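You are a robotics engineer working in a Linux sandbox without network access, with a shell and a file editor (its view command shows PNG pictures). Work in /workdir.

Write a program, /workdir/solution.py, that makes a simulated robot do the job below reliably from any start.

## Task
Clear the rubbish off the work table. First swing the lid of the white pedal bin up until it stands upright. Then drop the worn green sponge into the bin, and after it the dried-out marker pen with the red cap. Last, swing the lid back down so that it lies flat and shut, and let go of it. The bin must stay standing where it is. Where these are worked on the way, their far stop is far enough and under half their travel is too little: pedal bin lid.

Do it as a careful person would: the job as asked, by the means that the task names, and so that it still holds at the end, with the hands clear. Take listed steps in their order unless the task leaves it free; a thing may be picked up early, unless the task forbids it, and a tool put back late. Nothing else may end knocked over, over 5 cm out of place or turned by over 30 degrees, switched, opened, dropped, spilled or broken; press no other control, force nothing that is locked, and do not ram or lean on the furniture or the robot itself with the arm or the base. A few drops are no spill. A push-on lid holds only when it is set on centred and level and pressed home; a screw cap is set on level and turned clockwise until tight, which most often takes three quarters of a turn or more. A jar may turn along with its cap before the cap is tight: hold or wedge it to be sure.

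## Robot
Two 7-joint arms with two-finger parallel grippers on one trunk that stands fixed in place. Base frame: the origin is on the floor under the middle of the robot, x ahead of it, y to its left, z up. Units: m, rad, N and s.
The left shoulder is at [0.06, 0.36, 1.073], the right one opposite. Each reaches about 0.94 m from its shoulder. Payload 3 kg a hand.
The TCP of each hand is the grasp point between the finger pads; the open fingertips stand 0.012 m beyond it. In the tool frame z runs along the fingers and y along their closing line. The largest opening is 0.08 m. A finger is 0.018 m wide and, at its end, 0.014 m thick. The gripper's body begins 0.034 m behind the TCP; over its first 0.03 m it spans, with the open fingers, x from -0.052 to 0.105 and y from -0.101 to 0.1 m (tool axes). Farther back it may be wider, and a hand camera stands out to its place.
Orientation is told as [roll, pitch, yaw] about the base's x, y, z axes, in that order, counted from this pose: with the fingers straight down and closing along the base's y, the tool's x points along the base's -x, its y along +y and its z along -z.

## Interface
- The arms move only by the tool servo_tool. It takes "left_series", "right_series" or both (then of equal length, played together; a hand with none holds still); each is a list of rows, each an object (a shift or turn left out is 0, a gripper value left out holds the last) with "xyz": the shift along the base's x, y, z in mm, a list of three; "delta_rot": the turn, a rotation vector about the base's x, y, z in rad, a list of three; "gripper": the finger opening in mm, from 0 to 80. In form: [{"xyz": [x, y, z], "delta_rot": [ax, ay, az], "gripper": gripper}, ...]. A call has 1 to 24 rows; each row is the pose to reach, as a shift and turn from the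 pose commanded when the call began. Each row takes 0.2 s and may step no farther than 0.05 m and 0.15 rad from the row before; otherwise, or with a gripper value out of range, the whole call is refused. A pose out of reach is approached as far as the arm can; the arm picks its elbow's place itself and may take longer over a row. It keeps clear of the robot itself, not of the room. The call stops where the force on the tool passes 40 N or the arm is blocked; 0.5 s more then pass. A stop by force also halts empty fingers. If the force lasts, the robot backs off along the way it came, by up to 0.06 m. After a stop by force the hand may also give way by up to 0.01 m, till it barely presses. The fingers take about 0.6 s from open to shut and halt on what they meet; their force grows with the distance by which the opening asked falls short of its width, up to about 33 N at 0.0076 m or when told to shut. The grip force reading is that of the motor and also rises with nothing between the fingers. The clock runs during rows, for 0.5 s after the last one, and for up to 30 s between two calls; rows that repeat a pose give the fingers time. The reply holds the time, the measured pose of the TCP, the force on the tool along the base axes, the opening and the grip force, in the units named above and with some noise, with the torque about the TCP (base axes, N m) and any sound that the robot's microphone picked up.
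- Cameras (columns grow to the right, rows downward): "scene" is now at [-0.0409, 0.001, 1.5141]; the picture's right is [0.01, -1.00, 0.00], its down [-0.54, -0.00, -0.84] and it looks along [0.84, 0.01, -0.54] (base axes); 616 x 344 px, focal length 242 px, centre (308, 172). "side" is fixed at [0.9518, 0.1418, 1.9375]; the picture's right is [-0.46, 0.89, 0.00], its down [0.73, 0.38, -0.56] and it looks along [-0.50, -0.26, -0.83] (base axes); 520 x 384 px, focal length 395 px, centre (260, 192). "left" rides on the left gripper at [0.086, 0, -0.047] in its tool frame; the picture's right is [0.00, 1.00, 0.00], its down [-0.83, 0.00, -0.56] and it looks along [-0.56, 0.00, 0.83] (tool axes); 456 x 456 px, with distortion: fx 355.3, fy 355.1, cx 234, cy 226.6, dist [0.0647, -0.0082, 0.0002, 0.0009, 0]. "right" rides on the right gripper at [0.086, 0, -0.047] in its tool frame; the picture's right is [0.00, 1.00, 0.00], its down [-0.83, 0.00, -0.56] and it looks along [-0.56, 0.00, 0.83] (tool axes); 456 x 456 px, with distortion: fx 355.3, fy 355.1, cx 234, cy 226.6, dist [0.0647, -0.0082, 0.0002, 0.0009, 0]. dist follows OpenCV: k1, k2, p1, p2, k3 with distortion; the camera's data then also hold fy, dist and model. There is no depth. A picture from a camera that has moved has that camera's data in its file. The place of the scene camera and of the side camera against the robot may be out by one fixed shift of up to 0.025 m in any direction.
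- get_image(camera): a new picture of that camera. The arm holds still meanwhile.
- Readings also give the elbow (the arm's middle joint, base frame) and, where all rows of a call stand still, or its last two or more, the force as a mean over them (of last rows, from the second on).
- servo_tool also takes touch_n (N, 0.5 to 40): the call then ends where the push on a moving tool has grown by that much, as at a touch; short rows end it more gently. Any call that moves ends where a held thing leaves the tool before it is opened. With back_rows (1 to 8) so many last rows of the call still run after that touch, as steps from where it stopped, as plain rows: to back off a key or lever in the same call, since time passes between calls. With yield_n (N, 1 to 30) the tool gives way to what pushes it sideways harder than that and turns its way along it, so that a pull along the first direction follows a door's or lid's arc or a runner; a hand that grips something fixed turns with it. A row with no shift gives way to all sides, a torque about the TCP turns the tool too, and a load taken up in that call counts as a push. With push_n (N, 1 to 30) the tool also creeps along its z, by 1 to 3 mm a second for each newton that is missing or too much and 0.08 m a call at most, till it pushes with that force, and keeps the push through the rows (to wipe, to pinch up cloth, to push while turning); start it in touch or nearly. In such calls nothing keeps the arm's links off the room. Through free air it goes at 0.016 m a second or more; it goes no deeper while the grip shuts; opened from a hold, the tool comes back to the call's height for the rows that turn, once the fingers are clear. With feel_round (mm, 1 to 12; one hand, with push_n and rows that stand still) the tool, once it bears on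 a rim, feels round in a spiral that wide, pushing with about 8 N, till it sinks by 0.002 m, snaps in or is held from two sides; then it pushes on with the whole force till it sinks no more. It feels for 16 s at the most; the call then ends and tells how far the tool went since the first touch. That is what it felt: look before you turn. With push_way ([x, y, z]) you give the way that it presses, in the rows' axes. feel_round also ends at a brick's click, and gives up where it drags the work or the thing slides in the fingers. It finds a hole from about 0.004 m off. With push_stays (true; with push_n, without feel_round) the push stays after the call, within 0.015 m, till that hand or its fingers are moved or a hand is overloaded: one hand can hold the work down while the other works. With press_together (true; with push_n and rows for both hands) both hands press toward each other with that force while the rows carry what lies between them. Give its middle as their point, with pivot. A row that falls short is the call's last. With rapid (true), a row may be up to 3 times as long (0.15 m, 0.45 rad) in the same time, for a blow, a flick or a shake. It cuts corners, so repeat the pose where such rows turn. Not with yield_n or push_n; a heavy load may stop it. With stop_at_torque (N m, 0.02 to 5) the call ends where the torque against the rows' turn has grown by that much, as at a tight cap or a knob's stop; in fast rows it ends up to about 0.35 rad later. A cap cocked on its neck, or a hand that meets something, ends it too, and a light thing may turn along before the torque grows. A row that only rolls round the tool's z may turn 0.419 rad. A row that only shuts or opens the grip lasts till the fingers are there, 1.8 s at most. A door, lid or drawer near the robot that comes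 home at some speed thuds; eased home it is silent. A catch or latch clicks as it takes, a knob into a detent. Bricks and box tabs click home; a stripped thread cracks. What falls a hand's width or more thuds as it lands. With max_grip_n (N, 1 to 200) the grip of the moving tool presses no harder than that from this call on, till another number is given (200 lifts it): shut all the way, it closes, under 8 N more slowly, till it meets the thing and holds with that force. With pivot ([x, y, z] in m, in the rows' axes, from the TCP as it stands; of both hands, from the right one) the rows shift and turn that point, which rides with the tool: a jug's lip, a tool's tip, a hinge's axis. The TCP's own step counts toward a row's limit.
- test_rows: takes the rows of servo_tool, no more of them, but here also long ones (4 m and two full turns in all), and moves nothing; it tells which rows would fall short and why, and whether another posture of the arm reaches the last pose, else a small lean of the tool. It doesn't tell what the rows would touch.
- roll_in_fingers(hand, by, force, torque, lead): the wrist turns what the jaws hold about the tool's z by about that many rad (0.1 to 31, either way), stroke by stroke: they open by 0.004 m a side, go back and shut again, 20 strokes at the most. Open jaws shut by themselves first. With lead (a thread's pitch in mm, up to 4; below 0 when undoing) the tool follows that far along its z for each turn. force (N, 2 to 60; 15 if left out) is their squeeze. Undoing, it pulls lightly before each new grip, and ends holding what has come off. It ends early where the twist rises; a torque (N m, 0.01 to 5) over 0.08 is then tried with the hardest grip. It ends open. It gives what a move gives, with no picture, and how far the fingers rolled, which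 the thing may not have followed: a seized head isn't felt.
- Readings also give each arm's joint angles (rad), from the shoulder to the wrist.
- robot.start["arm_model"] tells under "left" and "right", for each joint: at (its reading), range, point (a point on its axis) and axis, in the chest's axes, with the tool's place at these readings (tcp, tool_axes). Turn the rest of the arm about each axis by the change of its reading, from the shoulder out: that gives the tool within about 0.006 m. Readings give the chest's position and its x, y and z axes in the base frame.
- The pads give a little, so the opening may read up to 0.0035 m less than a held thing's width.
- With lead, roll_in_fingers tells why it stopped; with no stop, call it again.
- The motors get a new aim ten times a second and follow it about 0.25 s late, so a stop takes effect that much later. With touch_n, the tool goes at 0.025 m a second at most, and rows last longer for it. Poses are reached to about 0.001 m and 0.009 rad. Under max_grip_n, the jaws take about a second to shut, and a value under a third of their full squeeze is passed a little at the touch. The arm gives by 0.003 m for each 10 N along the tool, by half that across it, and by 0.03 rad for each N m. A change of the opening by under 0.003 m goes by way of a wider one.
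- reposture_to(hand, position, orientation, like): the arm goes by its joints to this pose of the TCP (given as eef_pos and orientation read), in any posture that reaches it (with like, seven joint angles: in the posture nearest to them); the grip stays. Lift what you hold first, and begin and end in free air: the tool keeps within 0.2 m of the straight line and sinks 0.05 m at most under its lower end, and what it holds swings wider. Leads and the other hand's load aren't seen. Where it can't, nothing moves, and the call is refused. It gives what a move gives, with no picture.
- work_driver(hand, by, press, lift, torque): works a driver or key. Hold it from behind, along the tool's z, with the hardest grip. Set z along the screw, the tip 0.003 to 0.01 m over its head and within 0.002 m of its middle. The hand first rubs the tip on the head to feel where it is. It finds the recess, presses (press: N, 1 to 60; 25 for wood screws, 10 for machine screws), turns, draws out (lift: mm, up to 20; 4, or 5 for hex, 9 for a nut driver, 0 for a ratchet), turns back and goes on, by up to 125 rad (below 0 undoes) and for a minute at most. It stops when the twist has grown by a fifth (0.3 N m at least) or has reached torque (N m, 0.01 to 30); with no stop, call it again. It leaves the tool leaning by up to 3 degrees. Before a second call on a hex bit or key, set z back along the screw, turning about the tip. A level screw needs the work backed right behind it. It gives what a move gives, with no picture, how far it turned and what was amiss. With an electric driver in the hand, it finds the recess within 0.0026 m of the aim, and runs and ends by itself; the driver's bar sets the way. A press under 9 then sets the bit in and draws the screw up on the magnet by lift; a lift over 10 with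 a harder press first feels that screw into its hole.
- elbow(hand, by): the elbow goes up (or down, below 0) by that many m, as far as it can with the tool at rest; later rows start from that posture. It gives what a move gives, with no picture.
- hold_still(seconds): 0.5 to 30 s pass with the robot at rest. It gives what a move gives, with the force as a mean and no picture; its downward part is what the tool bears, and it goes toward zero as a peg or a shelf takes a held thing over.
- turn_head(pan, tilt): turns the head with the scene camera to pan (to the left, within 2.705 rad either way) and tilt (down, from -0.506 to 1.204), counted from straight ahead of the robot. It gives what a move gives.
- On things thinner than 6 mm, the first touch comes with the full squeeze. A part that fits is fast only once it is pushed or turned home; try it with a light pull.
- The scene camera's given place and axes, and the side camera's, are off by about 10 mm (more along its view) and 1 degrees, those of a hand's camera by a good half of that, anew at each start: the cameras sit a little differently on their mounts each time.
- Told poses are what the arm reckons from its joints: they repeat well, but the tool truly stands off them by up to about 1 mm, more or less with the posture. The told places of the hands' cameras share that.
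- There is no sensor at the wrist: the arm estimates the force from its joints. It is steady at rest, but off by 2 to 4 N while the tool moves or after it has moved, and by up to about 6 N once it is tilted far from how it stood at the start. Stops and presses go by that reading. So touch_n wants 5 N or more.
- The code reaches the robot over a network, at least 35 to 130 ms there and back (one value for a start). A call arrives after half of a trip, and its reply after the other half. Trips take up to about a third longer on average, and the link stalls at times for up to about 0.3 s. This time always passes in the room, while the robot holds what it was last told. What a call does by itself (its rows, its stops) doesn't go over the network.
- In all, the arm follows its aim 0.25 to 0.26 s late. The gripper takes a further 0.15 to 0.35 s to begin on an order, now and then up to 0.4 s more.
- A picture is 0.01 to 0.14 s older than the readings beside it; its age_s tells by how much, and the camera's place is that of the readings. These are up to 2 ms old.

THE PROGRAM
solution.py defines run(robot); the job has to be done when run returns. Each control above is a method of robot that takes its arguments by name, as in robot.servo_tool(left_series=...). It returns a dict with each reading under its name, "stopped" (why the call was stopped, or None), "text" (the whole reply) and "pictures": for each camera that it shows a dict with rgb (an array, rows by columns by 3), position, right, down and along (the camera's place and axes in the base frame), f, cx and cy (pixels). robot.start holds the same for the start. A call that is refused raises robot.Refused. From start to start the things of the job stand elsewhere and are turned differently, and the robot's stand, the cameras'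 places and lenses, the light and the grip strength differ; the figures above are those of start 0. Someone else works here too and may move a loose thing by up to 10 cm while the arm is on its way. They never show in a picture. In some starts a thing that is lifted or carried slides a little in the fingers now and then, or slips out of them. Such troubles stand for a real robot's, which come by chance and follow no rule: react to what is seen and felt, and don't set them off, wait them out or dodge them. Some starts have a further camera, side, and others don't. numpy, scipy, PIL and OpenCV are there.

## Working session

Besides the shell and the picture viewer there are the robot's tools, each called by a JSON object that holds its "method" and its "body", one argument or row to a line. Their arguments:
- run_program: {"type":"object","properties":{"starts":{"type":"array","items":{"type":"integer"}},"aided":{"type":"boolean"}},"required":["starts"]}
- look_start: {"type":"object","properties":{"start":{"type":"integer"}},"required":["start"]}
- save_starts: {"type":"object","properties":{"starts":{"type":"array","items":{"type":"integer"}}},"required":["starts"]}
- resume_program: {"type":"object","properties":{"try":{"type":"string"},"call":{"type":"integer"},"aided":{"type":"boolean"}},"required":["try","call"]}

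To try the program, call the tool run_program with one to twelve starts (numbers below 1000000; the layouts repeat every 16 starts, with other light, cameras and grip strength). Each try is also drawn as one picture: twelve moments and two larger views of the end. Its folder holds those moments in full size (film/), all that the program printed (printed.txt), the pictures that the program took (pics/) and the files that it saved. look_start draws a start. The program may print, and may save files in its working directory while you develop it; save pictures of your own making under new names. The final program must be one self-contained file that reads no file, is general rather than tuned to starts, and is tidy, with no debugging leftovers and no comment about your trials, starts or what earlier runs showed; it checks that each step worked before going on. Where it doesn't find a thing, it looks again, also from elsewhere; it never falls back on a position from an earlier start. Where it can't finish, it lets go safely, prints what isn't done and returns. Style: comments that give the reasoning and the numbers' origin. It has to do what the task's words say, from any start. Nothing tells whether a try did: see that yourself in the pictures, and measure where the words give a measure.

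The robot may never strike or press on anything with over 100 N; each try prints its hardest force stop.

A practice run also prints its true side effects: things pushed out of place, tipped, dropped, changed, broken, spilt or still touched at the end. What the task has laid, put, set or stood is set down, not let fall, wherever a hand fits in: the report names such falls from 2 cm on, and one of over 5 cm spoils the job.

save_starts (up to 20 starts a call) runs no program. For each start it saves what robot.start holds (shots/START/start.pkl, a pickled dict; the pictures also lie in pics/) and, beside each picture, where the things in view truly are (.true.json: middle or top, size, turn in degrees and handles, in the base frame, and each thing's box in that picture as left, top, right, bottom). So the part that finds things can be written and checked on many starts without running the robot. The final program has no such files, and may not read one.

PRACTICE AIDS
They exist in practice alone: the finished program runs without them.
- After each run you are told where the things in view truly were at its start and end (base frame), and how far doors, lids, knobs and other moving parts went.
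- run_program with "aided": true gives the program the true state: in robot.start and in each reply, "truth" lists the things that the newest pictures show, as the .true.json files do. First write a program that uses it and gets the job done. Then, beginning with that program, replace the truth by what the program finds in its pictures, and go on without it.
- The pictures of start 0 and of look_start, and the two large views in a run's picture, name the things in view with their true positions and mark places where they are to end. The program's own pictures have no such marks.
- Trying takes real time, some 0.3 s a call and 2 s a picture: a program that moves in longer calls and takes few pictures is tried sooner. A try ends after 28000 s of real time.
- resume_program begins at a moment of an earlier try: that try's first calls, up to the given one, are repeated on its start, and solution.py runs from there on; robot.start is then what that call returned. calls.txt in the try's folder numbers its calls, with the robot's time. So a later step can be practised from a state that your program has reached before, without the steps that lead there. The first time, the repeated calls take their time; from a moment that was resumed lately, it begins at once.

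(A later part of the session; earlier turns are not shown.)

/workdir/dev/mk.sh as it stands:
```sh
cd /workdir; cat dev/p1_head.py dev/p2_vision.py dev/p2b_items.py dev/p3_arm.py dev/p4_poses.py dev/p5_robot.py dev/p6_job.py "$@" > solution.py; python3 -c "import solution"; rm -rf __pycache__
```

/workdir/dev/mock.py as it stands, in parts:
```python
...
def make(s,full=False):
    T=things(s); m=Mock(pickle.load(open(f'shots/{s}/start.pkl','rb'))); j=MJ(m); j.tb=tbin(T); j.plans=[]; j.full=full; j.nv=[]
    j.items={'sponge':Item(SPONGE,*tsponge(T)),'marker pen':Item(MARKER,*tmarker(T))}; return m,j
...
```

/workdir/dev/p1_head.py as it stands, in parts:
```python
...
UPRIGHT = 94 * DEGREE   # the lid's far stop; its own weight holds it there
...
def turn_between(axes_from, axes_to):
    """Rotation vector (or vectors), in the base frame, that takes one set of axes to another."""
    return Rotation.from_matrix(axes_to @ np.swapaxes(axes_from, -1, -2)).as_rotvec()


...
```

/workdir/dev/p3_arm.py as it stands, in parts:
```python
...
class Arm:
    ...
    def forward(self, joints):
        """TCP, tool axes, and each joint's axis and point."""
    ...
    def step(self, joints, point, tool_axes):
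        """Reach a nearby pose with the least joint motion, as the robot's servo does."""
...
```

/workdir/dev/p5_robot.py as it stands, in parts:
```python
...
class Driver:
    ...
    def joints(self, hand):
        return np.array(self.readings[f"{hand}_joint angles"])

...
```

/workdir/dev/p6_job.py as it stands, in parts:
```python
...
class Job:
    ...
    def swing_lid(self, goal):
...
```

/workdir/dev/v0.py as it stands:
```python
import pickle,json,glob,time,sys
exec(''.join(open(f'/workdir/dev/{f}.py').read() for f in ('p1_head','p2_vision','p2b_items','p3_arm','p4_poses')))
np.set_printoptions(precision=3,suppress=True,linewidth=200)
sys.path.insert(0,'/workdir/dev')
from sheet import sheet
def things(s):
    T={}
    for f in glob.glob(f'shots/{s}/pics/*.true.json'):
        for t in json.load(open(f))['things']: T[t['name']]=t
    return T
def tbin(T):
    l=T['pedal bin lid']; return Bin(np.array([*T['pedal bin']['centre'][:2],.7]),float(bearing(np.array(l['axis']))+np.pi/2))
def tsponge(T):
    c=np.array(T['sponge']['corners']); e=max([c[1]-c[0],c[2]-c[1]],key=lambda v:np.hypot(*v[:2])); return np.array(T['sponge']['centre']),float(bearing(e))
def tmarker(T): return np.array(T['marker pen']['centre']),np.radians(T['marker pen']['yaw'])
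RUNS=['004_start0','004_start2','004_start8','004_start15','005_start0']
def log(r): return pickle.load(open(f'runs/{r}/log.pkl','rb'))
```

```bash
cd /workdir && cat dev/p5_robot.py dev/p6_job.py
```

```text
# ---------------------------------------------------------------------------- moving

class Driver:
    """Moves the arms along poses and keeps the newest readings."""

    def __init__(self, robot):
        self.robot = robot
        self.readings = robot.start

    def pose(self, hand):
        rotation = Rotation.from_euler("xyz", self.readings[f"{hand}_orientation"]).as_matrix()
        return Pose(np.array(self.readings[f"{hand}_eef_pos"]), rotation @ FINGERS_DOWN)

    def joints(self, hand):
        return np.array(self.readings[f"{hand}_joint angles"])

    def opening(self, hand):
        return self.readings[f"{hand}_opening"]

    def order(self, control, **arguments):
        try:
            self.readings = getattr(self.robot, control)(**arguments)
        except self.robot.Refused as refusal:
            raise Trouble(f"{control} was refused: {refusal}") from refusal
        if self.readings["stopped"]:
            raise Trouble(f"{control} was stopped: {self.readings['stopped']}")

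    def send(self, hand, rows, **options):
        self.order("servo_tool", **{f"{hand}_series": rows}, **options)

    def reposture(self, hand, joints):
        """Keep the tool's pose, but take the posture that is nearest to these joint angles."""
        self.order("reposture_to", hand=hand, position=self.readings[f"{hand}_eef_pos"],
                   orientation=self.readings[f"{hand}_orientation"], like=joints.tolist())

    def set_fingers(self, hand, opening, **options):
        # Six rows and the pause after them give the fingers 1.7 s, enough for a slow start.
        self.send(hand, [{"gripper": 1000 * opening}] * 6, **options)

    def feel_down(self, hand):
        """Sink by up to 10 mm at 5 mm a second, and end 1 mm above the first touch."""
        rows = [{"xyz": [0, 0, -depth]} for depth in (*range(1, 11), 9)]
        with suppress(Trouble):
            self.send(hand, rows, touch_n=6, back_rows=1)

    def glide(self, hand, poses, **options):
        """Pass through the poses without halting at them, and make sure of the last one."""
        steps, last = [], self.pose(hand)
        for pose in poses:
            shift, spin = pose.point - last.point, turn_between(last.axes, pose.axes)
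            count = int(max(np.linalg.norm(shift) / pose.pace, np.linalg.norm(spin) / 0.11)) + 1
            steps += [(last.point + part * shift, turn(part * spin) @ last.axes)
                      for part in np.arange(1, count + 1) / count]
            last = pose
        for first in range(0, len(steps), MAX_ROWS):
            now = self.pose(hand)
            self.send(hand, [{"xyz": (1000 * (point - now.point)).tolist(),
                              "delta_rot": turn_between(now.axes, axes).tolist()}
                             for point, axes in steps[first:first + MAX_ROWS]], **options)
        now = self.pose(hand)
        # Six times the accuracy that the data sheet promises.
        if (np.linalg.norm(now.point - last.point) > 0.006
                or np.linalg.norm(turn_between(now.axes, last.axes)) > 0.054):
            raise Trouble(f"the {hand} hand fell short of its goal")

    def travel(self, hand, poses):
        """Halt at each pose, so that the lagging arm cuts none of the rehearsed corners."""
        for pose in poses:
            self.glide(hand, [pose])



# ---------------------------------------------------------------------------- the job

# The resting posture of either arm: elbow up and fingers down, some 0.28 m ahead of the
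# shoulder and 0.2 m above it. From there the hand's camera overlooks its half of the table.
HOME_JOINTS = np.array([-0.24, -0.81, 0.0, 2.26, 0.0, 1.69, -0.24])
HOVER = 0.10    # from there an item is seen whole, and the fingertips are well above it
ATTEMPTS = 5    # for each step


class Job:
    def __init__(self, robot):
        self.robot = robot
        self.driver = Driver(robot)
        self.arms = {hand: Arm(robot.start, hand) for hand in HANDS}
        self.mounts = {camera: np.zeros(6) for camera in ("scene", *HANDS)}
        self.bin = None
        self.lid = 0.0
        self.ajar = False       # whether the lid was let down but stayed short of the rim
        self.table = None       # its height, once that is measured closely
        self.sightings = []     # of the bin where it stands now; empty until it is surveyed
        self.head_view = None   # from the time of that survey
        self.carrier = None     # the hand that last held the item at hand

    # ---- looking and moving

    def look(self, camera):
        picture = self.robot.get_image(camera=camera)["pictures"][camera]
        return View(camera, picture, self.mounts[camera])

    def plan(self, hands, goals, load=()):
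        """The hand and the route that reach one of the goals best."""
        options = []
        for hand in hands:
            tips = finger_balls(self.driver.opening(hand)) + list(load)
            options.append((*best_route(self.arms[hand], self.driver.joints(hand), goals,
                                        self.bin, self.lid, tips), hand))
        cost, route, hand = min(options, key=lambda option: option[0])
        if cost >= IMPOSSIBLE:
            raise Trouble("there is no safe route")
        return hand, route

    def go(self, hand, goals, load=()):
        self.driver.travel(hand, self.plan([hand], goals, load)[1])

    def go_home(self, hand):
        tcp, axes = (value[0] for value in self.arms[hand].forward(HOME_JOINTS[None])[:2])
        if np.linalg.norm(self.driver.pose(hand).point - tcp) > 0.02:
            self.go(hand, [(0.0, [Pose(tcp, axes)])])
        # Every round trip leaves the elbow further out, which would use up the joints' range.
        if np.abs(self.driver.joints(hand) - HOME_JOINTS).max() > 0.3:
            with suppress(Trouble):     # routes can be rehearsed from any other posture too
                self.driver.reposture(hand, HOME_JOINTS)

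    def views_round_bin(self, hand, distance, sides):
        """Views from lookouts at these degrees off the line from the shoulder to the bin."""
        arm = self.arms[hand]
        for degrees in sides:
            yaw = bearing(self.bin.foot - arm.shoulder) + arm.side * degrees * DEGREE
            try:
                route = self.plan([hand], [(0.0, [lookout(self.bin, yaw, distance)])])[1]
            except Trouble:
                continue    # the other lookouts have to do
            self.driver.travel(hand, route)
            yield self.look(hand)

    # ---- the bin

    def glimpse_bin(self):
        """Find the bin with the head's camera, which is good to some 30 mm."""
        for pan in (0.0, 0.5, -0.5):
            self.driver.order("turn_head", pan=pan, tilt=0.7)
            view = self.head_view = self.look("scene")
            # Search all that is in reach, on a table of any usual height.
            foot, _ = spot_bin(view, self.lid, np.array([0.62, 0, 0.72]), (0.24, 0.6, 0.15), 0.015)
            foot, score = spot_bin(view, self.lid, foot, (0.04, 0.04, 0.04), 0.005)
            if score > 0.4:
                rough = Bin(foot, self.bin.facing if self.bin else np.pi)
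                self.fit([(view, bin_edges(view, rough, self.lid))], rough)
                return
        raise Trouble("the bin is not to be seen")

    def survey_bin(self):
        """Measure the bin from three sides with each hand, which shows up the mounts' errors."""
        self.sightings = []
        for mount in self.mounts.values():
            mount[:] = 0
        self.glimpse_bin()
        views = [self.head_view]
        for hand in HANDS:
            self.go_home(hand)
        for hand in HANDS:
            views += self.views_round_bin(hand, 0.27, (-55, 0, 55))
            self.go_home(hand)
        spots = [(view, *spot_bin(view, self.lid, self.bin.foot, (0.06, 0.06, 0.06), 0.005))
                 for view in views]
        spots = [(view, foot) for view, foot, score in spots if score > 0.35]
        if len(spots) < 4:
            raise Trouble("too few views show the bin")
        facing = self.bin.facing
        if self.lid == 0:
            facings = np.arange(0, 360, 2) * DEGREE
            scores = [sum(front_score(view, Bin(foot, facing)) for view, foot in spots)
                      for facing in facings]
            if max(scores) < 0.15:
                raise Trouble("the lid's tab is not to be seen")
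            facing = facings[np.argmax(scores)]
        sightings = [(view, bin_edges(view, Bin(foot, facing), self.lid)) for view, foot in spots]
        if not self.fit(sightings, Bin(spots[-1][1], facing)):
            raise Trouble("the views of the bin disagree")
        self.sightings = sightings

    def fit(self, sightings, guess):
        """Place the bin by these sightings, and tell whether they agree."""
        if self.table:
            guess = Bin(np.append(guess.foot[:2], self.table), guess.facing)
        self.bin, agreement = fit_bin(sightings, guess, 0.0002 if self.table else 1.0)
        return agreement > 0.8

    def check_bin(self):
        """See how the lid stands, and survey the bin unless it is known to be where it was.

        The lid's weight lets it rest only shut or upright, so an open mouth means upright.
        """
        if self.sightings:
            view = self.look("scene")
            self.lid = UPRIGHT if mouth_is_dark(view, self.bin) else 0.0
            if stands_there(self.bin, self.head_view, view):
                return
        self.survey_bin()

    # ---- the lid

    def swing_lid(self, goal):
        self.check_bin()
        if self.lid == goal:
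            return
        swings = [(cradle.cost, cradle.swing(self.bin, self.lid, goal)) for cradle in CRADLES]
        hand, route = self.plan(HANDS, swings)
        cradle = next(cradle for cradle, (_, poses) in zip(CRADLES, swings)
                      if poses[-1] is route[-1])
        self.driver.travel(hand, route[:3])
        if self.lid == 0:
            self.measure_tab(hand)
        self.lead_tab(hand, cradle, cradle.swing(self.bin, self.lid, goal))
        self.lid = goal
        self.ajar = goal == 0 and not lies_flat(self.look(hand), self.bin)
        self.go_home(hand)
        self.check_bin()
        if self.lid != goal:
            raise Trouble("the lid did not follow")

    def measure_tab(self, hand):
        """Add a level view of the tab. It settles the heights, which views from above don't."""
        view = self.look(hand)
        edges = bin_edges(view, self.bin, 0)
        if len(edges[0]) < 10 or not self.fit(self.sightings + [(view, edges)], self.bin):
            self.sightings = []
            raise Trouble("the tab is not where it was")
        self.table = self.bin.foot[2]

    def lead_tab(self, hand, cradle, poses):
        """Slip the wide open fingers round the tab, narrow them, lead it along and let go."""
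        before, *arc, after = poses
        try:
            self.driver.travel(hand, [before, arc[0]])
            self.driver.set_fingers(hand, cradle.opening)
            self.driver.glide(hand, arc[1:-1])
            self.driver.glide(hand, arc[-1:])
        except Trouble:
            # Letting go halfway would slam the lid, so it is first led back.
            here = self.driver.pose(hand).point
            reached = np.argmin([np.linalg.norm(pose.point - here) for pose in arc])
            self.driver.glide(hand, [replace(pose, pace=0.01) for pose in arc[reached::-1]])
            self.driver.set_fingers(hand, FULL_OPENING)
            self.driver.glide(hand, [before])
            raise
        self.driver.set_fingers(hand, FULL_OPENING)
        self.driver.glide(hand, [after])

    # ---- the rubbish

    def table_views(self):
        """Views of the table from the resting hands, and then from round the bin."""
        for hand in HANDS:
            yield self.look(hand)
        for hand in HANDS:
            yield from self.views_round_bin(hand, 0.38, (-75, -35, 40))
            self.go_home(hand)

    def find(self, kind, view):
        found = kind.find(view, self.bin.foot[2])
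        return Item(kind, *found) if found else None

    def search(self, kind):
        for view in self.table_views():
            item = self.find(kind, view)
            if item:
                return item
        return None

    def sees_inside(self, hand, kind):
        self.go(hand, peeks(self.bin))
        view = self.look(hand)
        self.go_home(hand)
        return area_inside(view, kind.colour(view), self.bin) > kind.coloured

    def holds(self, hand, kind):
        return kind.held[0] < self.driver.opening(hand) < kind.held[1]

    def reach_for(self, item):
        """Put the open fingers round the item, following it if it is moved meanwhile."""
        kind, hands, doubted = item.kind, HANDS, None
        for _ in range(6):
            goals = [(cost, [backed_off(grip, HOVER), grip])
                     for cost, grip in grips(item, self.bin, self.lid)]
            if not goals:
                raise Trouble(f"the {kind.name} lies too close to the bin")
            hand, route = self.plan(hands, goals)
            hands = [hand]
            self.driver.travel(hand, route[:-1])
            above = self.look(hand)
            planned, item = item, self.find(kind, above)
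            if item is None:
                raise Trouble(f"the {kind.name} is no longer there")
            if item.lies_like(planned):
                grip = replace(route[-1], point=route[-1].point + item.centre - planned.centre)
                # A second look from above that finds it unmoved overrules the close one.
                if self.lower(hand, grip) and (still_lies(item, above, self.look(hand))
                                               or (doubted and doubted.lies_like(item))):
                    return hand, grip, item
                doubted = item
                self.driver.glide(hand, [backed_off(grip, HOVER)])
        raise Trouble(f"the fingers do not get round the {kind.name}")

    def lower(self, hand, grip):
        """Go down to a grip, and tell whether the hand got there before it touched anything."""
        with suppress(Trouble):
            self.driver.glide(hand, [grip], touch_n=15)
        return np.linalg.norm(self.driver.pose(hand).point - grip.point) < 0.006

    def throw_away(self, kind):
        self.swing_lid(UPRIGHT)
        # It may have slipped out of the fingers right into the bin.
        if self.carrier and self.sees_inside(self.carrier, kind):
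            self.carrier = None
            return
        item = self.search(kind)
        if item is None:
            raise Trouble(f"the {kind.name} is not to be seen")
        for hand in HANDS:
            self.go_home(hand)
        hand, grip, item = self.reach_for(item)
        self.carry(hand, grip, item)
        # Should it lie hidden in the bin, it is enough that it is nowhere on the table.
        if not self.sees_inside(hand, kind) and self.search(kind):
            raise Trouble(f"the {kind.name} missed the bin")
        self.carrier = None

    def carry(self, hand, grip, item):
        """Grip the item and let it fall over the bin. If the way is barred, put it back."""
        kind, hover = item.kind, replace(backed_off(grip, HOVER), pace=0.02)
        # The closing fingers bring the item's middle onto their own middle plane.
        centre = (item.centre - grip.point) @ grip.axes * [1, 0, 1]
        length, width, _ = kind.size
        half = heading(item.yaw) @ grip.axes * (length - width) / 2
        load = ball_row(centre - half, centre + half, width / 2 + 0.005, 6)
        self.driver.feel_down(hand)     # the pads have to reach below the thin pen's middle
        self.driver.set_fingers(hand, 0, max_grip_n=kind.force)
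        if not self.holds(hand, kind):
            self.driver.set_fingers(hand, FULL_OPENING)
            self.driver.glide(hand, [hover])
            raise Trouble(f"the fingers missed the {kind.name}")
        self.carrier = hand
        try:
            self.driver.glide(hand, [hover])
            for pose in self.plan([hand], drops(self.bin, centre), load)[1]:
                self.driver.glide(hand, [pose])
                if not self.holds(hand, kind):
                    raise Trouble(f"the {kind.name} slipped out")
        except Trouble:
            self.driver.order("hold_still", seconds=1.0)    # empty fingers shut meanwhile
            if self.holds(hand, kind):
                self.go(hand, [(0.0, [hover])], load)
                self.lower(hand, grip)
                self.driver.set_fingers(hand, FULL_OPENING)
                self.driver.glide(hand, [hover])
            raise
        self.driver.set_fingers(hand, FULL_OPENING)

    def withdraw(self):
        """Open the hands and take them home, as far as that is possible."""
        for hand in HANDS if self.bin else ():
            try:
                if self.driver.opening(hand) < FULL_OPENING - 0.004:
                    self.driver.set_fingers(hand, FULL_OPENING)
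                self.go_home(hand)
            except Trouble as trouble:
                print(f"The {hand} hand could not withdraw: {trouble}.")


def run(robot):
    job = Job(robot)
    steps = [("open the lid", job.swing_lid, UPRIGHT),
             ("drop the sponge into the bin", job.throw_away, SPONGE),
             ("drop the marker pen into the bin", job.throw_away, MARKER),
             ("shut the lid", job.swing_lid, 0.0)]
    for number, (name, step, argument) in enumerate(steps):
        for _ in range(ATTEMPTS):
            try:
                step(argument)
                break
            except Trouble as trouble:
                print(f"Trying to {name}: {trouble}.")
                job.withdraw()
        else:
            print("Not done:", "; ".join(name for name, _, _ in steps[number:]))
            return
    if job.ajar:
        print("Not done: the lid is down, but it does not lie flat.")
    else:
        print("Done: the sponge and the marker pen are in the bin, and its lid is shut.")
```

```bash
cd /workdir && cat dev/p2_vision.py dev/p2b_items.py
```

```text
# ---------------------------------------------------------------------------- seeing the bin

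# Points on the lower front edge of the shut lid's tab, short of its rounded corners.
TAB_EDGE = grid([TAB_REACH], np.linspace(-0.025, 0.025, 15), [HINGE_HEIGHT + 0.001])


class View:
    """A picture with its camera's data.

    The mount is the camera's shift and turn against its told place, in its own axes. All
    views of one camera share it, so they all gain when it is measured.
    """

    def __init__(self, camera, picture, mount):
        self.camera, self.mount = camera, mount
        self.rgb = np.asarray(picture["rgb"], np.float32)
        self.grey, self.brightest = self.rgb.mean(2), self.rgb.max(2)
        self.position = np.array(picture["position"])
        self.axes = np.column_stack([picture[name] for name in ("right", "down", "along")])
        self.focal = np.array([picture["f"], picture.get("fy", picture["f"])])
        self.centre = np.array([picture["cx"], picture["cy"]])
        self.dist = picture.get("dist", [0] * 5)

    def project(self, points):
        """Pixels of points. What is behind or far beside the camera lands off the picture."""
        local = ((points - self.position) @ self.axes - self.mount[:3]) @ turn(self.mount[3:])
        x, y = (np.clip(local[..., i] / np.maximum(local[..., 2], 1e-6), -1.5, 1.5) for i in (0, 1))
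        k1, k2, p1, p2, k3 = self.dist
        r2 = x * x + y * y
        gain = 1 + r2 * (k1 + r2 * (k2 + r2 * k3)) + 2 * (p1 * y + p2 * x)
        return np.stack([x * gain + p2 * r2, y * gain + p1 * r2], -1) * self.focal + self.centre

    def sample(self, image, points, outside=np.nan):
        """Values of an image, which lies over the picture, where it shows these points."""
        pixels = self.project(points)
        return map_coordinates(np.asarray(image, np.float32), [pixels[..., 1], pixels[..., 0]],
                               order=1, cval=outside)

    def paleness(self):
        """1 for white or grey, falling to 0 for dark or strongly coloured."""
        rgb = cv2.GaussianBlur(self.rgb, (0, 0), 1)
        saturation = 1 - rgb.min(2) / (rgb.max(2) + 1)
        return ramp(saturation, 0.6, 0.35) * ramp(rgb.mean(2), 30, 60)


def near_side(view, feet, count):
    """Directions from the bin's axis to the part of its wall that faces the camera."""
    to_camera = view.position - feet
    tangent = np.arccos(np.minimum(BIN_RADIUS / np.hypot(*to_camera.T[:2]), 1))
    angles = bearing(to_camera)[:, None] + np.outer(tangent, np.linspace(-0.85, 0.85, count))
    return heading(angles)


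def spot_bin(view, lid, middle, spread, step):
    """Where, on a grid round middle, the view best shows a pale wall between two black rings.

    Gives the foot and a score, which is 0.6 to 0.8 for a bin in full view.
    """
    # A ring may lie half a step off the grid, so the dark is spread by that much.
    slack = 0.5 * step * view.focal[0] / np.linalg.norm(middle + BIN_HEIGHT * UP - view.position)
    dark = cv2.erode(view.grey, np.ones((2 * int(slack + 0.5) + 1,) * 2))
    pale = view.paleness()
    feet = middle + grid(*(np.arange(-half, half + 1e-6, step) for half in spread))
    scores = []
    for some in np.array_split(feet, len(feet) // 5000 + 1):
        outward = near_side(view, some, 9)

        def at(image, height, radius=WALL_RADIUS, outside=np.nan):
            return view.sample(image, some[:, None] + radius * outward + height * UP, outside)

        beside_band = at(dark, BAND_BOTTOM - 0.03)
        if lid == 0:    # then the band has white on both sides
            beside_band = np.minimum(beside_band, at(dark, HINGE_HEIGHT + 0.024, radius=0.09))
        band = 1 - at(dark, BAND_BOTTOM + 0.003) / (beside_band + 1)
        ring = 1 - at(dark, FOOT_RING_TOP - 0.016) / (at(dark, FOOT_RING_TOP + 0.05) + 1)
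        white = np.min([at(pale, height, outside=0) for height in (0.08, 0.18, 0.28)], axis=0)
        scores.extend(np.sqrt(np.prod([np.mean(white * np.fmax(contrast, 0), 1)
                                       for contrast in (band, ring)], axis=0)))
    return feet[np.argmax(scores)], max(scores)


def front_score(view, bin_):
    """How well the view shows the shut lid's dark tab and the pedal where bin_ has them.

    The tab alone is not enough, because the hinge looks much the same from above.
    """
    if np.cos(bearing(view.position - bin_.foot) - bin_.facing) < 0.3:
        return 0.0  # from there the tab is not seen against the wall

    def patch(image, outward, sideways, height):
        return view.sample(image, bin_.place(grid(outward, sideways, [height]))).mean()

    middle = np.linspace(-0.03, 0.03, 9)
    left, tab, right = (patch(view.grey, (0.132, 0.140), sideways, HINGE_HEIGHT + 0.004)
                        for sideways in ((0.046, 0.054), middle, (-0.046, -0.054)))
    pedal = patch(view.brightest, (0.14, 0.155), middle, PEDAL_HEIGHT)
    return np.nan_to_num(np.clip(1 - np.array([tab, pedal]) / (min(left, right) + 1), 0, 1).prod())


def edge_near(view, points, to_wall):
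    """Where, near a row of points, the picture shows something black to border on the wall.

    Gives for each point the pixel, the direction across the edge, and whether there is one.
    """
    pixels = view.project(points)
    across = np.gradient(pixels, axis=0) @ [[0, 1], [-1, 0]]
    across *= np.sum((view.project(points + 0.001 * to_wall) - pixels) * across, 1)[:, None]
    across /= np.linalg.norm(across, axis=1, keepdims=True) + 1e-12
    # Search 10 mm and 3 px to either side, in quarter pixels.
    reach = 4 * int(3 + 0.010 * view.focal[0] / np.linalg.norm(points.mean(0) - view.position))
    steps = np.arange(-reach - 8, reach + 9 + reach // 2) / 4
    lines = pixels[:, None] + steps[:, None] * across[:, None]
    profile = map_coordinates(view.grey, [lines[..., 1], lines[..., 0]], order=1, cval=np.nan)
    # The edge is where the picture brightens fastest and then stays bright for half that
    # reach, which passes over the thin white rim of the open bin.
    rise = gaussian_filter1d(profile, 3, axis=1, order=1)[:, 8:2 * reach + 9]
    before = profile[:, :2 * reach + 1]
    after = sliding_window_view(profile[:, 16:], reach // 2 + 1, axis=1).min(2)
    rise = np.nan_to_num(rise * (before < 0.7 * after))
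    return lines[np.arange(len(points)), rise.argmax(1) + 8], across, rise.max(1) > 1


def edge_misses(view, points, pixels, across):
    """How far, in m, the points lie beside the edges that were seen at these pixels."""
    in_pixels = np.abs(np.sum((view.project(points) - pixels) * across, 1))
    return in_pixels * np.linalg.norm(points - view.position, axis=1) / view.focal[0]


def bin_edges(view, bin_, lid):
    """The bin's sharp edges in a view: points in the bin's own axes, pixels and directions."""
    own_axes = turn(bin_.facing * UP)
    camera = (view.position - bin_.foot) @ own_axes
    wall = WALL_RADIUS * near_side(view, bin_.foot[None], 40)[0] @ own_axes

    def past(points, height, half_width):
        """Whether the lines of sight pass beside the tab or the pedal, which is that high."""
        part = (height - points[:, 2:]) / (camera[2] - points[:, 2:])
        crossing = points + part * (camera - points)
        return (np.abs(crossing[:, 1]) > half_width) | (crossing[:, 0] < 0)

    band, ring = wall + BAND_BOTTOM * UP, wall + FOOT_RING_TOP * UP
    rows = [(band, -UP, past(band, HINGE_HEIGHT, 0.05) | (lid > 0)),
            (ring, UP, past(ring, PEDAL_HEIGHT, 0.055))]
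    if lid == 0 and np.cos(bearing(camera)) > 0.6:
        rows.append((TAB_EDGE, -UP, True))
    found = []
    for points, to_wall, in_sight in rows:
        pixels, across, seen = edge_near(view, bin_.place(points), to_wall)
        found.append([part[seen & in_sight] for part in (points, pixels, across)])
    return [np.vstack(part) for part in zip(*found)]


def fit_bin(sightings, guess, height_error):
    """The bin that best fits sightings (view, edges), and the share of edges that agree.

    The guess's height counts as sure to the given error. The mounts of the cameras are fitted
    along with the bin, and stay set.
    """
    mounts = {view.camera: view.mount for view, _ in sightings}
    # The data sheet's errors of the mounts: 10 mm and 1 degree, and half of that on a hand.
    spreads = np.array([np.repeat([0.010, DEGREE], 3) / (2 if camera in HANDS else 1)
                        for camera in mounts])

    def misses(values):
        for mount, value in zip(mounts.values(), values[4:].reshape(-1, 6)):
            mount[:] = value
        bin_ = Bin(values[:3], values[3])
        return np.concatenate([np.sum((view.project(bin_.place(points)) - pixels) * across, 1)
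                               for view, (points, pixels, across) in sightings])

    def residuals(values, cap):
        # The arctangent caps what a wrong edge can pull. One point counts as sure to 4 px
        # only, since the 60 or so of a view share the arm's error of up to 1 mm.
        return np.concatenate([cap * np.arctan(misses(values) / cap) / 4,
                               (values[2:4] - [guess.foot[2], guess.facing]) / [height_error, 0.1],
                               values[4:] / spreads.ravel()])

    values = np.concatenate([guess.foot, [guess.facing], *mounts.values()])
    for cap in (30, 6, 2):
        values = least_squares(residuals, values, args=(cap,), x_scale=0.01, max_nfev=30).x
    return Bin(values[:3], values[3]), np.mean(np.abs(misses(values)) < 3)


def stands_there(bin_, earlier, view):
    """Whether two views from the same place show the foot ring at the same pixels."""
    ring = bin_.foot + WALL_RADIUS * near_side(view, bin_.foot[None], 40)[0] + FOOT_RING_TOP * UP
    before, _, seen = edge_near(earlier, ring, UP)
    now, _, still_seen = edge_near(view, ring, UP)
    # One pixel of the head's camera is 4 mm there.
    return np.sum(seen & still_seen & (np.linalg.norm(now - before, axis=1) < 1)) > 0.6 * seen.sum()


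def lies_flat(view, bin_):
    """Whether a close view shows the tab within 6 mm, or 1.3 degrees, of its shut place."""
    points = bin_.place(TAB_EDGE)
    pixels, across, seen = edge_near(view, points, -UP)
    return np.mean(seen & (edge_misses(view, points, pixels, across) < 0.006)) > 0.5


def mouth_is_dark(view, bin_):
    """The bin is black inside, while its lid is at least as bright as its wall."""
    mouth = view.sample(view.grey, bin_.mouth + 0.07 * heading(np.arange(0, 360, 15) * DEGREE))
    wall = view.sample(view.grey, bin_.foot + WALL_RADIUS * near_side(view, bin_.foot[None], 9)[0]
                       + 0.25 * UP)
    return np.median(mouth) < 0.65 * np.median(wall)


# ---------------------------------------------------------------------------- seeing the rubbish

CELL = 0.002    # of the map of the table
MAP_X, MAP_Y = np.arange(0.25, 0.95, CELL), np.arange(-0.95, 0.95, CELL)   # all that is in reach


def is_green(view):
    """Green's lead over the other colours is about 0.3 on the sponge, and 0 on grey or teal."""
    red, green, blue = np.moveaxis(cv2.GaussianBlur(view.rgb, (0, 0), 1.2), 2, 0)
    return (green - np.maximum(red, blue)) / (green + 10) > 0.14


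def redness(view):
    """0.5 or more on the pen's cap, up to 0.35 on red-brown tiles, under 0 on yellow wood."""
    red, green, blue = np.moveaxis(cv2.GaussianBlur(view.rgb, (0, 0), 0.8), 2, 0)
    return (red - green - np.abs(green - blue)) / (red + 10)


def is_red(view):
    return redness(view) > 0.35


def patches(view, mask, heights):
    """The places that a mask covers at all these heights, as (middle, length, width, yaw).

    Asking for a block's underside as well as its top leaves out the sides that the view shows.
    """
    covered = np.all([view.sample(mask, grid(MAP_X, MAP_Y, [height]), 0) > 0.5
                      for height in heights], axis=0).reshape(len(MAP_X), -1)
    covered = cv2.morphologyEx(covered.astype(np.uint8), cv2.MORPH_CLOSE, np.ones((3, 3)))
    for outline in cv2.findContours(covered, cv2.RETR_EXTERNAL, cv2.CHAIN_APPROX_SIMPLE)[0]:
        column, row = cv2.boxPoints(cv2.minAreaRect(outline)).T
        corners = np.column_stack([MAP_X[0] + CELL * row, MAP_Y[0] + CELL * column,
                                   np.full(4, np.mean(heights))])
        short, long = sorted(corners[1:3] - corners[:2], key=np.linalg.norm)
        yield (corners.mean(0), np.linalg.norm(long) + CELL, np.linalg.norm(short) + CELL,
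               bearing(long))


def find_sponge(view, table):
    """Middle and yaw of the green patch that is nearest to the sponge's size, or None."""
    found = [(abs(length - 0.09) + abs(width - 0.06), middle, yaw) for middle, length, width, yaw
             in patches(view, is_green(view), (table + 0.002, table + 0.028))
             # Wide limits, since it may be partly hidden or have landed on its side.
             if 0.05 < length < 0.12 and 0.02 < width < 0.085]
    return min(found, key=lambda option: option[0])[1:] if found else None


def find_marker(view, table):
    """Middle and yaw of a red cap that is followed by a white barrel and a red plug, or None."""
    red = redness(view)
    white, reddish = view.paleness() * ramp(red, 0.25, 0.1), ramp(red, -0.1, 0.4)
    # A low limit keeps a cap in glare whole; a high one parts it from the floor behind it.
    caps = [(middle, yaw) for limit in (0.3, 0.4, 0.5)
            for middle, length, width, yaw in patches(view, red > limit, [table + 0.009])
            if 0.030 < length < 0.065 and 0.008 < width < 0.035]
    best, found = 1.2, None     # out of 2
    for cap, rough_yaw in caps:
        # The cap alone gives the direction only roughly, and not which end the barrel is at.
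        yaws = rough_yaw + grid((0, 180), np.arange(-24, 25)).sum(1) * DEGREE
        ahead, aside = heading(yaws)[:, None], heading(yaws + np.pi / 2)[:, None]

        def along(image, distances):
            spots = grid(distances, (-0.004, 0, 0.004))
            values = view.sample(image, cap + spots[:, :1] * ahead + spots[:, 1:] * aside, 0)
            return values.reshape(len(yaws), len(distances), 3).mean(2)

        # From the cap's middle, the barrel runs from 25 to 102 mm and the plug on to 111 mm.
        barrel = along(white, np.linspace(0.035, 0.092, 10)).mean(1)
        plug = along(reddish, (0.101, 0.106, 0.111)).max(1)
        scores = gaussian_filter1d(barrel + np.minimum(plug, barrel), 2)
        if scores.max() > best:
            best, yaw = scores.max(), yaws[scores.argmax()]
            found = cap + 0.0435 * heading(yaw), yaw
    return found


def still_lies(item, earlier, view):
    """Whether a view shows the item's body in its earlier colours rather than in the table's.

    This works from too close for the whole of it to be in the picture.
    """
    def tints(view, points):
        rgb = np.column_stack([view.sample(view.rgb[..., i], points) for i in range(3)])
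        return rgb / (rgb.sum(1, keepdims=True) + 1)

    inner = grid(np.linspace(-0.4, 0.4, 17), (-0.2, 0, 0.2), (-0.3, 0.3)) * item.kind.size
    body = item.centre + inner @ turn(item.yaw * UP).T
    round_it = item.centre + 0.08 * heading(np.arange(0, 360, 10) * DEGREE)
    now, table = tints(view, body), np.nanmedian(tints(earlier, round_it), axis=0)
    lead = np.linalg.norm(now - table, axis=1) - np.linalg.norm(now - tints(earlier, body), axis=1)
    # Parallax and glare change up to a quarter of the points on a pen that has not moved.
    return np.sum(lead > 0) > 0.7 * np.sum(np.isfinite(lead))


def area_inside(view, mask, bin_):
    """The area that a mask covers on the bin's floor, in a view from above its mouth."""
    spots = grid(*[np.arange(-0.12, 0.12, CELL)] * 2, [0.02])
    spots = spots[np.hypot(spots[:, 0], spots[:, 1]) < 0.12]
    return view.sample(mask, bin_.foot + spots, 0).sum() * CELL ** 2
```

```bash
cd /workdir && cat dev/mock.py dev/dbg.py; ls runs 2>/dev/null; ls
```

```text
# kinematic mock of the whole job, with true places
import sys; sys.path.insert(0,'dev')
from v0 import *
exec(''.join(open(f'/workdir/dev/{f}.py').read() for f in ('p5_robot','p6_job')))
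class Mock:
    class Refused(Exception): pass
    def __init__(s,st):
        s.start=st; s.arms={h:Arm(st,h) for h in HANDS}; s.q={h:np.array(st[h+'_joint angles']) for h in HANDS}; s.op={h:.08 for h in HANDS}; s.rep=[]; s.t=0; s.q3=0
        s.start={**st,**s.read()}
    def read(s):
        r={'stopped':None}
        for h in HANDS:
            p,R=s.arms[h].forward(s.q[h][None])[:2]
            r[h+'_eef_pos']=p[0].tolist(); r[h+'_orientation']=Rotation.from_matrix(R[0]@FINGERS_DOWN).as_euler('xyz').tolist(); r[h+'_joint angles']=s.q[h].tolist(); r[h+'_opening']=s.op[h]
        return r
    def servo_tool(s,**k):
        h='left' if 'left_series' in k else 'right'; a=s.arms[h]; q=s.q[h][None]; p,R=a.forward(q)[:2]
        for row in k[h+'_series']:
            q=a.step(q,p+np.array(row.get('xyz',[0,0,0]))/1000,turn(row.get('delta_rot',[0,0,0]))@R); s.t+=.2; s.q3=max(s.q3,abs(q[0,2]))
            if 'gripper' in row: s.op[h]=max(row['gripper']/1000,.02)
        s.t+=.7; s.q[h]=q[0]; return s.read()
    def reposture_to(s,hand,like,**k):
        s.rep.append(np.abs(s.q[hand]-like).max()); s.q[hand]=np.array(like); return s.read()
    def hold_still(s,**k): return s.read()
class MJ(Job):
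    def look(s,c): return None
    def check_bin(s):
        if not s.sightings:
            s.bin=s.tb; s.sightings=[1]
            for h in HANDS: s.go_home(h)
            if s.full:
              for h in HANDS: s.nv.append(len(list(s.views_round_bin(h,.27,(-55,0,55))))); s.go_home(h)
    def measure_tab(s,h): pass
    def find(s,kind,v): return s.items[kind.name]
    def plan(s,hands,goals,load=()):
        options=[]
        for hand in hands:
            tips = finger_balls(s.driver.opening(hand)) + list(load)
            options.append((*best_route(s.arms[hand], s.driver.joints(hand), goals, s.bin, s.lid, tips), hand))
        cost, route, hand = min(options, key=lambda option: option[0])
        tag=sys._getframe(1).f_code.co_name
        if tag=='go': tag=sys._getframe(2).f_code.co_name
        if tag in('swing_lid','reach_for','carry') or cost>1.5: s.plans.append('%s:%s%.1f%s'%(tag[:2],hand[0],cost,'/%.2f'%max(p.point[2] for p in route) if tag=='carry' else ''))
        if cost >= IMPOSSIBLE: raise Trouble("there is no safe route")
        return hand, route
still_lies=lambda *a:1; lies_flat=lambda *a:True; area_inside=lambda *a:1
for K in (SPONGE,MARKER): K.colour=lambda v:None
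def make(s,full=False):
    T=things(s); m=Mock(pickle.load(open(f'shots/{s}/start.pkl','rb'))); j=MJ(m); j.tb=tbin(T); j.plans=[]; j.full=full; j.nv=[]
    j.items={'sponge':Item(SPONGE,*tsponge(T)),'marker pen':Item(MARKER,*tmarker(T))}; return m,j
def whole(s,full=False):
    m,j=make(s,full); t=time.process_time()
    try:
        j.swing_lid(UPRIGHT); j.throw_away(SPONGE); j.throw_away(MARKER); j.swing_lid(0.)
    except Trouble as e: j.plans.append(str(e))
    return '%2d %s | flips %d q3 %.1f t%.0f cpu%.0f %s'%(s,' '.join(j.plans),sum(r>1.5 for r in m.rep),m.q3,m.t,time.process_time()-t,j.nv or '')
if __name__=='__main__':
    from multiprocessing import Pool
    if len(sys.argv)>1: HOME_JOINTS[:]=eval(sys.argv[1])
    with Pool() as P:
        for o in P.imap(whole,range(16)): print(o,flush=True)


import pickle as _pickle
class _Rec:
    def __init__(s,robot): s._r=robot; s.start=robot.start; s.Refused=robot.Refused; s.log=[('start',{},robot.start)]; s.t=0
    def __getattr__(s,n):
        def f(**k):
            r=getattr(s._r,n)(**k); s.log.append((n,k,r)); s.t=r.get('t',s.t)
            h=[l for l in r['text'].split('\n') if 'heard' in l]
            if h or r['stopped']: print('   [%d t=%.0f]'%(len(s.log)-1,s.t),n,h,(r['stopped'] or '')[:110])
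            return r
        return f
def _wrap(o,n,show=lambda a,r:r):
    g=getattr(o,n) if not isinstance(o,dict) else o[n]
    def f(*a,**k):
        r=g(*a,**k); x=show(a,r)
        if x is not None: print('  [%d] %s'%(len(_R.log)-1,n),x)
        return r
    if isinstance(o,dict): o[n]=f
    else: setattr(o,n,f)
np.set_printoptions(precision=4,suppress=True,linewidth=200)
G=globals()
_wrap(G,'fit_bin',lambda a,r:'%s %.1f %.2f'%(r[0].foot,np.degrees(r[0].facing),r[1]) if len(a[0])>7 or r[1]<.9 else None)
_wrap(G,'best_route',lambda a,r:'%.2f top %.2f'%(r[0],max(p.point[2] for p in r[1])) if 2<r[0]<100 else None)
for _n in ('stands_there','lies_flat','still_lies'): _wrap(G,_n,lambda a,r:None if r else r)
_wrap(G,'area_inside',lambda a,r:'%.4f'%r if r<.0006 else None)

_wrap(Job,'find',lambda a,r:'%s %s %s %.0f'%(a[1].name[:6],a[2].camera[0],r.centre[:2],np.degrees(r.yaw)) if r else None)
_wrap(Job,'lead_tab',lambda a,r:(a[1],a[2].flip,a[2].skew,a[2].slants) if a[2].skew or a[2].cost>.2 else None)
_wrap(Job,'holds',lambda a,r:None if r else a[0].driver.opening(a[1]))
_run=run
def run(robot):
    global _R
    _R=_Rec(robot)
    try: _run(_R)
    finally: _pickle.dump(_R.log,open('calls.pkl','wb'))
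002_start0
003_start0
004_start0
004_start15
004_start2
004_start8
005_start0
006_start0
007_start0
008_start0
008_start15
008_start2
008_start8
009_start1
009_start3
009_start4
009_start5
009_start6
009_start7
010_start5
011_start7
012_start10
012_start11
012_start12
012_start13
012_start14
012_start9
013_start12
014_start12
015_start12
016_start12
017_start12
018_start12
dev
pics
runs
shots
solution.py
start0
```

```bash
cd /workdir && sh dev/mk.sh && cat > dev/m12.py <<'E'
import sys; sys.path.insert(0,'dev')
import mock
from mock import *
np.set_printoptions(precision=2,suppress=True,linewidth=200)
for s in map(int,sys.argv[1:]):
    m,j=make(s)
    o=j.lead_tab
    def lt(hand,cradle,poses):
        print(s,hand,cradle)
        a=j.arms[hand]; q=j.driver.joints(hand)[None]
        print('lim',a.low,a.high)
        for p in poses:
            for k in range(3):
                q=a.step(q,p.point,p.axes)
            t,R=a.forward(q)[:2]
            print('%.0f'%np.degrees(p.lid or 0),q[0],'%.4f %.3f'%(np.linalg.norm(t-p.point),np.linalg.norm(turn_between(R[0],p.axes))))
        o(hand,cradle,poses)
    j.lead_tab=lt
    try: j.swing_lid(UPRIGHT)
    except Trouble as e:
        import traceback; traceback.print_exc()
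    print(j.plans)
E
OMP_NUM_THREADS=1 python3 dev/m12.py 12 13
```

```text
12 right Cradle(cost=0.1, flip=-1, skew=0, slants=(30, -45), opening=0.048)
lim [-2.86 -1.73 -2.86  0.1  -2.86 -0.58 -3.65] [2.86 1.73 2.86 3.04 2.86 3.12 2.08]
0 [-0.51 -0.74  1.23  2.54 -0.57  0.12 -0.12] 0.0000 0.000
0 [-0.82 -0.75  1.43  2.45 -0.61 -0.   -0.06] 0.0000 0.000
5 [-0.77 -0.69  1.37  2.43 -0.62  0.06 -0.11] 0.0000 0.000
10 [-0.71 -0.64  1.31  2.4  -0.63  0.11 -0.16] 0.0000 0.000
15 [-0.67 -0.59  1.26  2.37 -0.62  0.17 -0.21] 0.0000 0.000
20 [-0.61 -0.44  1.21  2.29 -0.61  0.29 -0.32] 0.0000 0.000
25 [-0.57 -0.31  1.17  2.21 -0.57  0.42 -0.43] 0.0000 0.000
30 [-0.56 -0.27  1.16  2.14 -0.55  0.47 -0.48] 0.0000 0.000
35 [-0.57 -0.23  1.16  2.08 -0.54  0.53 -0.52] 0.0000 0.000
40 [-0.59 -0.18  1.19  2.01 -0.56  0.58 -0.55] 0.0000 0.000
45 [-0.64 -0.11  1.24  1.93 -0.61  0.64 -0.55] 0.0000 0.000
49 [-0.68  0.02  1.33  1.84 -0.73  0.74 -0.51] 0.0000 0.000
54 [-0.62  0.19  1.35  1.74 -0.89  0.86 -0.47] 0.0000 0.000
59 [-0.52  0.28  1.29  1.65 -0.95  0.94 -0.49] 0.0000 0.000
64 [-0.43  0.35  1.24  1.56 -0.99  1.   -0.51] 0.0000 0.000
69 [-0.34  0.42  1.19  1.45 -1.03  1.05 -0.55] 0.0000 0.000
74 [-0.26  0.49  1.15  1.35 -1.06  1.1  -0.59] 0.0000 0.000
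79 [-0.19  0.56  1.12  1.23 -1.08  1.14 -0.63] 0.0000 0.000
84 [-0.1   0.64  1.08  1.11 -1.11  1.18 -0.68] 0.0000 0.000
89 [-0.02  0.71  1.04  0.97 -1.13  1.22 -0.73] 0.0000 0.000
94 [ 0.08  0.8   1.01  0.79 -1.16  1.26 -0.8 ] 0.0000 0.000
94 [ 0.03  0.69  1.06  0.88 -1.11  1.31 -0.78] 0.0000 0.000
['sw:r1.1']
13 left Cradle(cost=0.1, flip=1, skew=0, slants=(30, -45), opening=0.048)
lim [-2.86 -1.73 -2.86  0.1  -2.86 -0.58 -3.65] [2.86 1.73 2.86 3.04 2.86 3.12 2.08]
0 [-0.34 -0.82  1.37  2.41 -0.33  0.42 -0.12] 0.0000 0.000
0 [-0.57 -0.82  1.5   2.37 -0.36  0.29 -0.09] 0.0000 0.000
5 [-0.53 -0.78  1.45  2.35 -0.37  0.33 -0.13] 0.0000 0.000
10 [-0.5  -0.75  1.4   2.33 -0.37  0.37 -0.17] 0.0000 0.000
15 [-0.48 -0.72  1.36  2.3  -0.38  0.41 -0.22] 0.0000 0.000
20 [-0.49 -0.6   1.34  2.23 -0.36  0.49 -0.3 ] 0.0000 0.000
25 [-0.5  -0.49  1.34  2.15 -0.35  0.58 -0.38] 0.0000 0.000
30 [-0.52 -0.46  1.33  2.1  -0.34  0.62 -0.42] 0.0000 0.000
35 [-0.55 -0.42  1.34  2.04 -0.34  0.66 -0.46] 0.0000 0.000
40 [-0.59 -0.39  1.37  1.98 -0.35  0.7  -0.49] 0.0000 0.000
45 [-0.65 -0.35  1.42  1.91 -0.36  0.74 -0.52] 0.0000 0.000
49 [-0.75 -0.32  1.49  1.85 -0.36  0.77 -0.55] 0.0000 0.000
54 [-0.88 -0.3   1.6   1.78 -0.35  0.8  -0.58] 0.0000 0.000
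59 [-1.03 -0.31  1.72  1.7  -0.31  0.83 -0.64] 0.0000 0.000
64 [-1.17 -0.34  1.82  1.63 -0.24  0.85 -0.7 ] 0.0000 0.000
69 [-1.3  -0.38  1.9   1.55 -0.16  0.87 -0.77] 0.0000 0.000
74 [-1.42 -0.43  1.97  1.46 -0.09  0.9  -0.83] 0.0000 0.000
79 [-1.54 -0.48  2.03  1.37 -0.02  0.92 -0.89] 0.0000 0.000
84 [-1.64 -0.53  2.08  1.28  0.05  0.96 -0.93] 0.0000 0.000
89 [-1.75 -0.59  2.13  1.17  0.11  0.99 -0.97] 0.0000 0.000
94 [-1.85 -0.65  2.17  1.07  0.16  1.03 -1.  ] 0.0000 0.000
94 [-1.75 -0.57  2.12  1.08  0.1   1.11 -0.98] 0.0000 0.000
['sw:l1.0']Traceback (most recent call last):
  File "/workdir/dev/m12.py", line 19, in <module>
    try: j.swing_lid(UPRIGHT)
         ~~~~~~~~~~~^^^^^^^^^
  File "<string>", line 220, in swing_lid
  File "<string>", line 121, in go_home
  File "<string>", line 116, in go
  File "<string>", line 70, in travel
  File "<string>", line 65, in glide
v0.Trouble: the right hand fell short of its goal
Traceback (most recent call last):
  File "/workdir/dev/m12.py", line 19, in <module>
    try: j.swing_lid(UPRIGHT)
         ~~~~~~~~~~~^^^^^^^^^
  File "<string>", line 220, in swing_lid
  File "<string>", line 121, in go_home
  File "<string>", line 116, in go
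  File "<string>", line 70, in travel
  File "<string>", line 65, in glide
v0.Trouble: the left hand fell short of its goal
```

```bash
cd /workdir && cat > dev/m12.py <<'E'
import sys; sys.path.insert(0,'dev')
import mock
from mock import *
np.set_printoptions(precision=2,suppress=True,linewidth=200)
for s in map(int,sys.argv[1:]):
    m,j=make(s)
    o=j.lead_tab
    def lt(hand,cradle,poses):
        o(hand,cradle,poses)
        a=j.arms[hand]
        st=a.step
        def step(q,p,R):
            r=st(q,p,R)
            if len(q)==1: print('  ',r[0],p[0], '%.4f'%np.linalg.norm(a.forward(r)[0]-p))
            return r
        a.step=step
        print(j.driver.joints(hand))
    j.lead_tab=lt
    try: j.swing_lid(UPRIGHT)
    except Trouble as e:
        print(e)
    print(j.plans)
E
OMP_NUM_THREADS=1 python3 dev/m12.py 12 13
```

```text
[ 0.03  0.68  1.05  0.88 -1.11  1.31 -0.78]
the right hand fell short of its goal
['sw:r1.1']
[-1.74 -0.57  2.11  1.08  0.11  1.11 -0.98]
the left hand fell short of its goal
['sw:l1.0']
```

```bash
cd /workdir && sed -i 's/a=j.arms\[hand\]/a=m.arms[hand]/; s/r\[0\],p\[0\], /r[0],p[0], "%.3f"%np.linalg.norm(turn_between(a.forward(r)[1],R)),/' dev/m12.py && OMP_NUM_THREADS=1 python3 dev/m12.py 12 13
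```

```text
[ 0.03  0.68  1.05  0.88 -1.11  1.31 -0.78]
   [-0.14  0.57  1.11  1.09 -1.02  1.29 -0.65] [ 0.73 -0.02  1.34] 0.000 0.0004
   [-0.3   0.46  1.17  1.24 -0.93  1.28 -0.56] [ 0.71 -0.05  1.33] 0.000 0.0001
   [-0.46  0.35  1.24  1.37 -0.82  1.25 -0.5 ] [ 0.69 -0.07  1.33] 0.000 0.0000
   [-0.67  0.22  1.33  1.49 -0.67  1.22 -0.47] [ 0.66 -0.1   1.32] 0.000 0.0002
   [-1.09 -0.07  1.52  1.61 -0.29  1.12 -0.59] [ 0.64 -0.12  1.32] 0.009 0.0109
   [-0.75 -0.28  1.05  1.71 -0.04  1.13 -0.68] [ 0.62 -0.14  1.32] 0.020 0.0103
the right hand fell short of its goal
['sw:r1.1']
[-1.74 -0.57  2.11  1.08  0.11  1.11 -0.98]
   [-1.59 -0.47  2.02  1.25  0.02  1.06 -0.88] [ 0.64 -0.07  1.34] 0.000 0.0001
   [-1.44 -0.38  1.91  1.39 -0.08  1.04 -0.76] [ 0.63 -0.04  1.34] 0.000 0.0001
   [-1.25 -0.27  1.77  1.5  -0.21  1.03 -0.62] [ 0.61 -0.01  1.34] 0.000 0.0001
   [-0.93 -0.14  1.52  1.59 -0.4   1.06 -0.45] [0.6  0.01 1.35] 0.002 0.0018
   [-0.58 -0.25  1.09  1.69 -0.29  1.03 -0.44] [0.59 0.04 1.35] 0.017 0.0071
the left hand fell short of its goal
['sw:l1.0']
```

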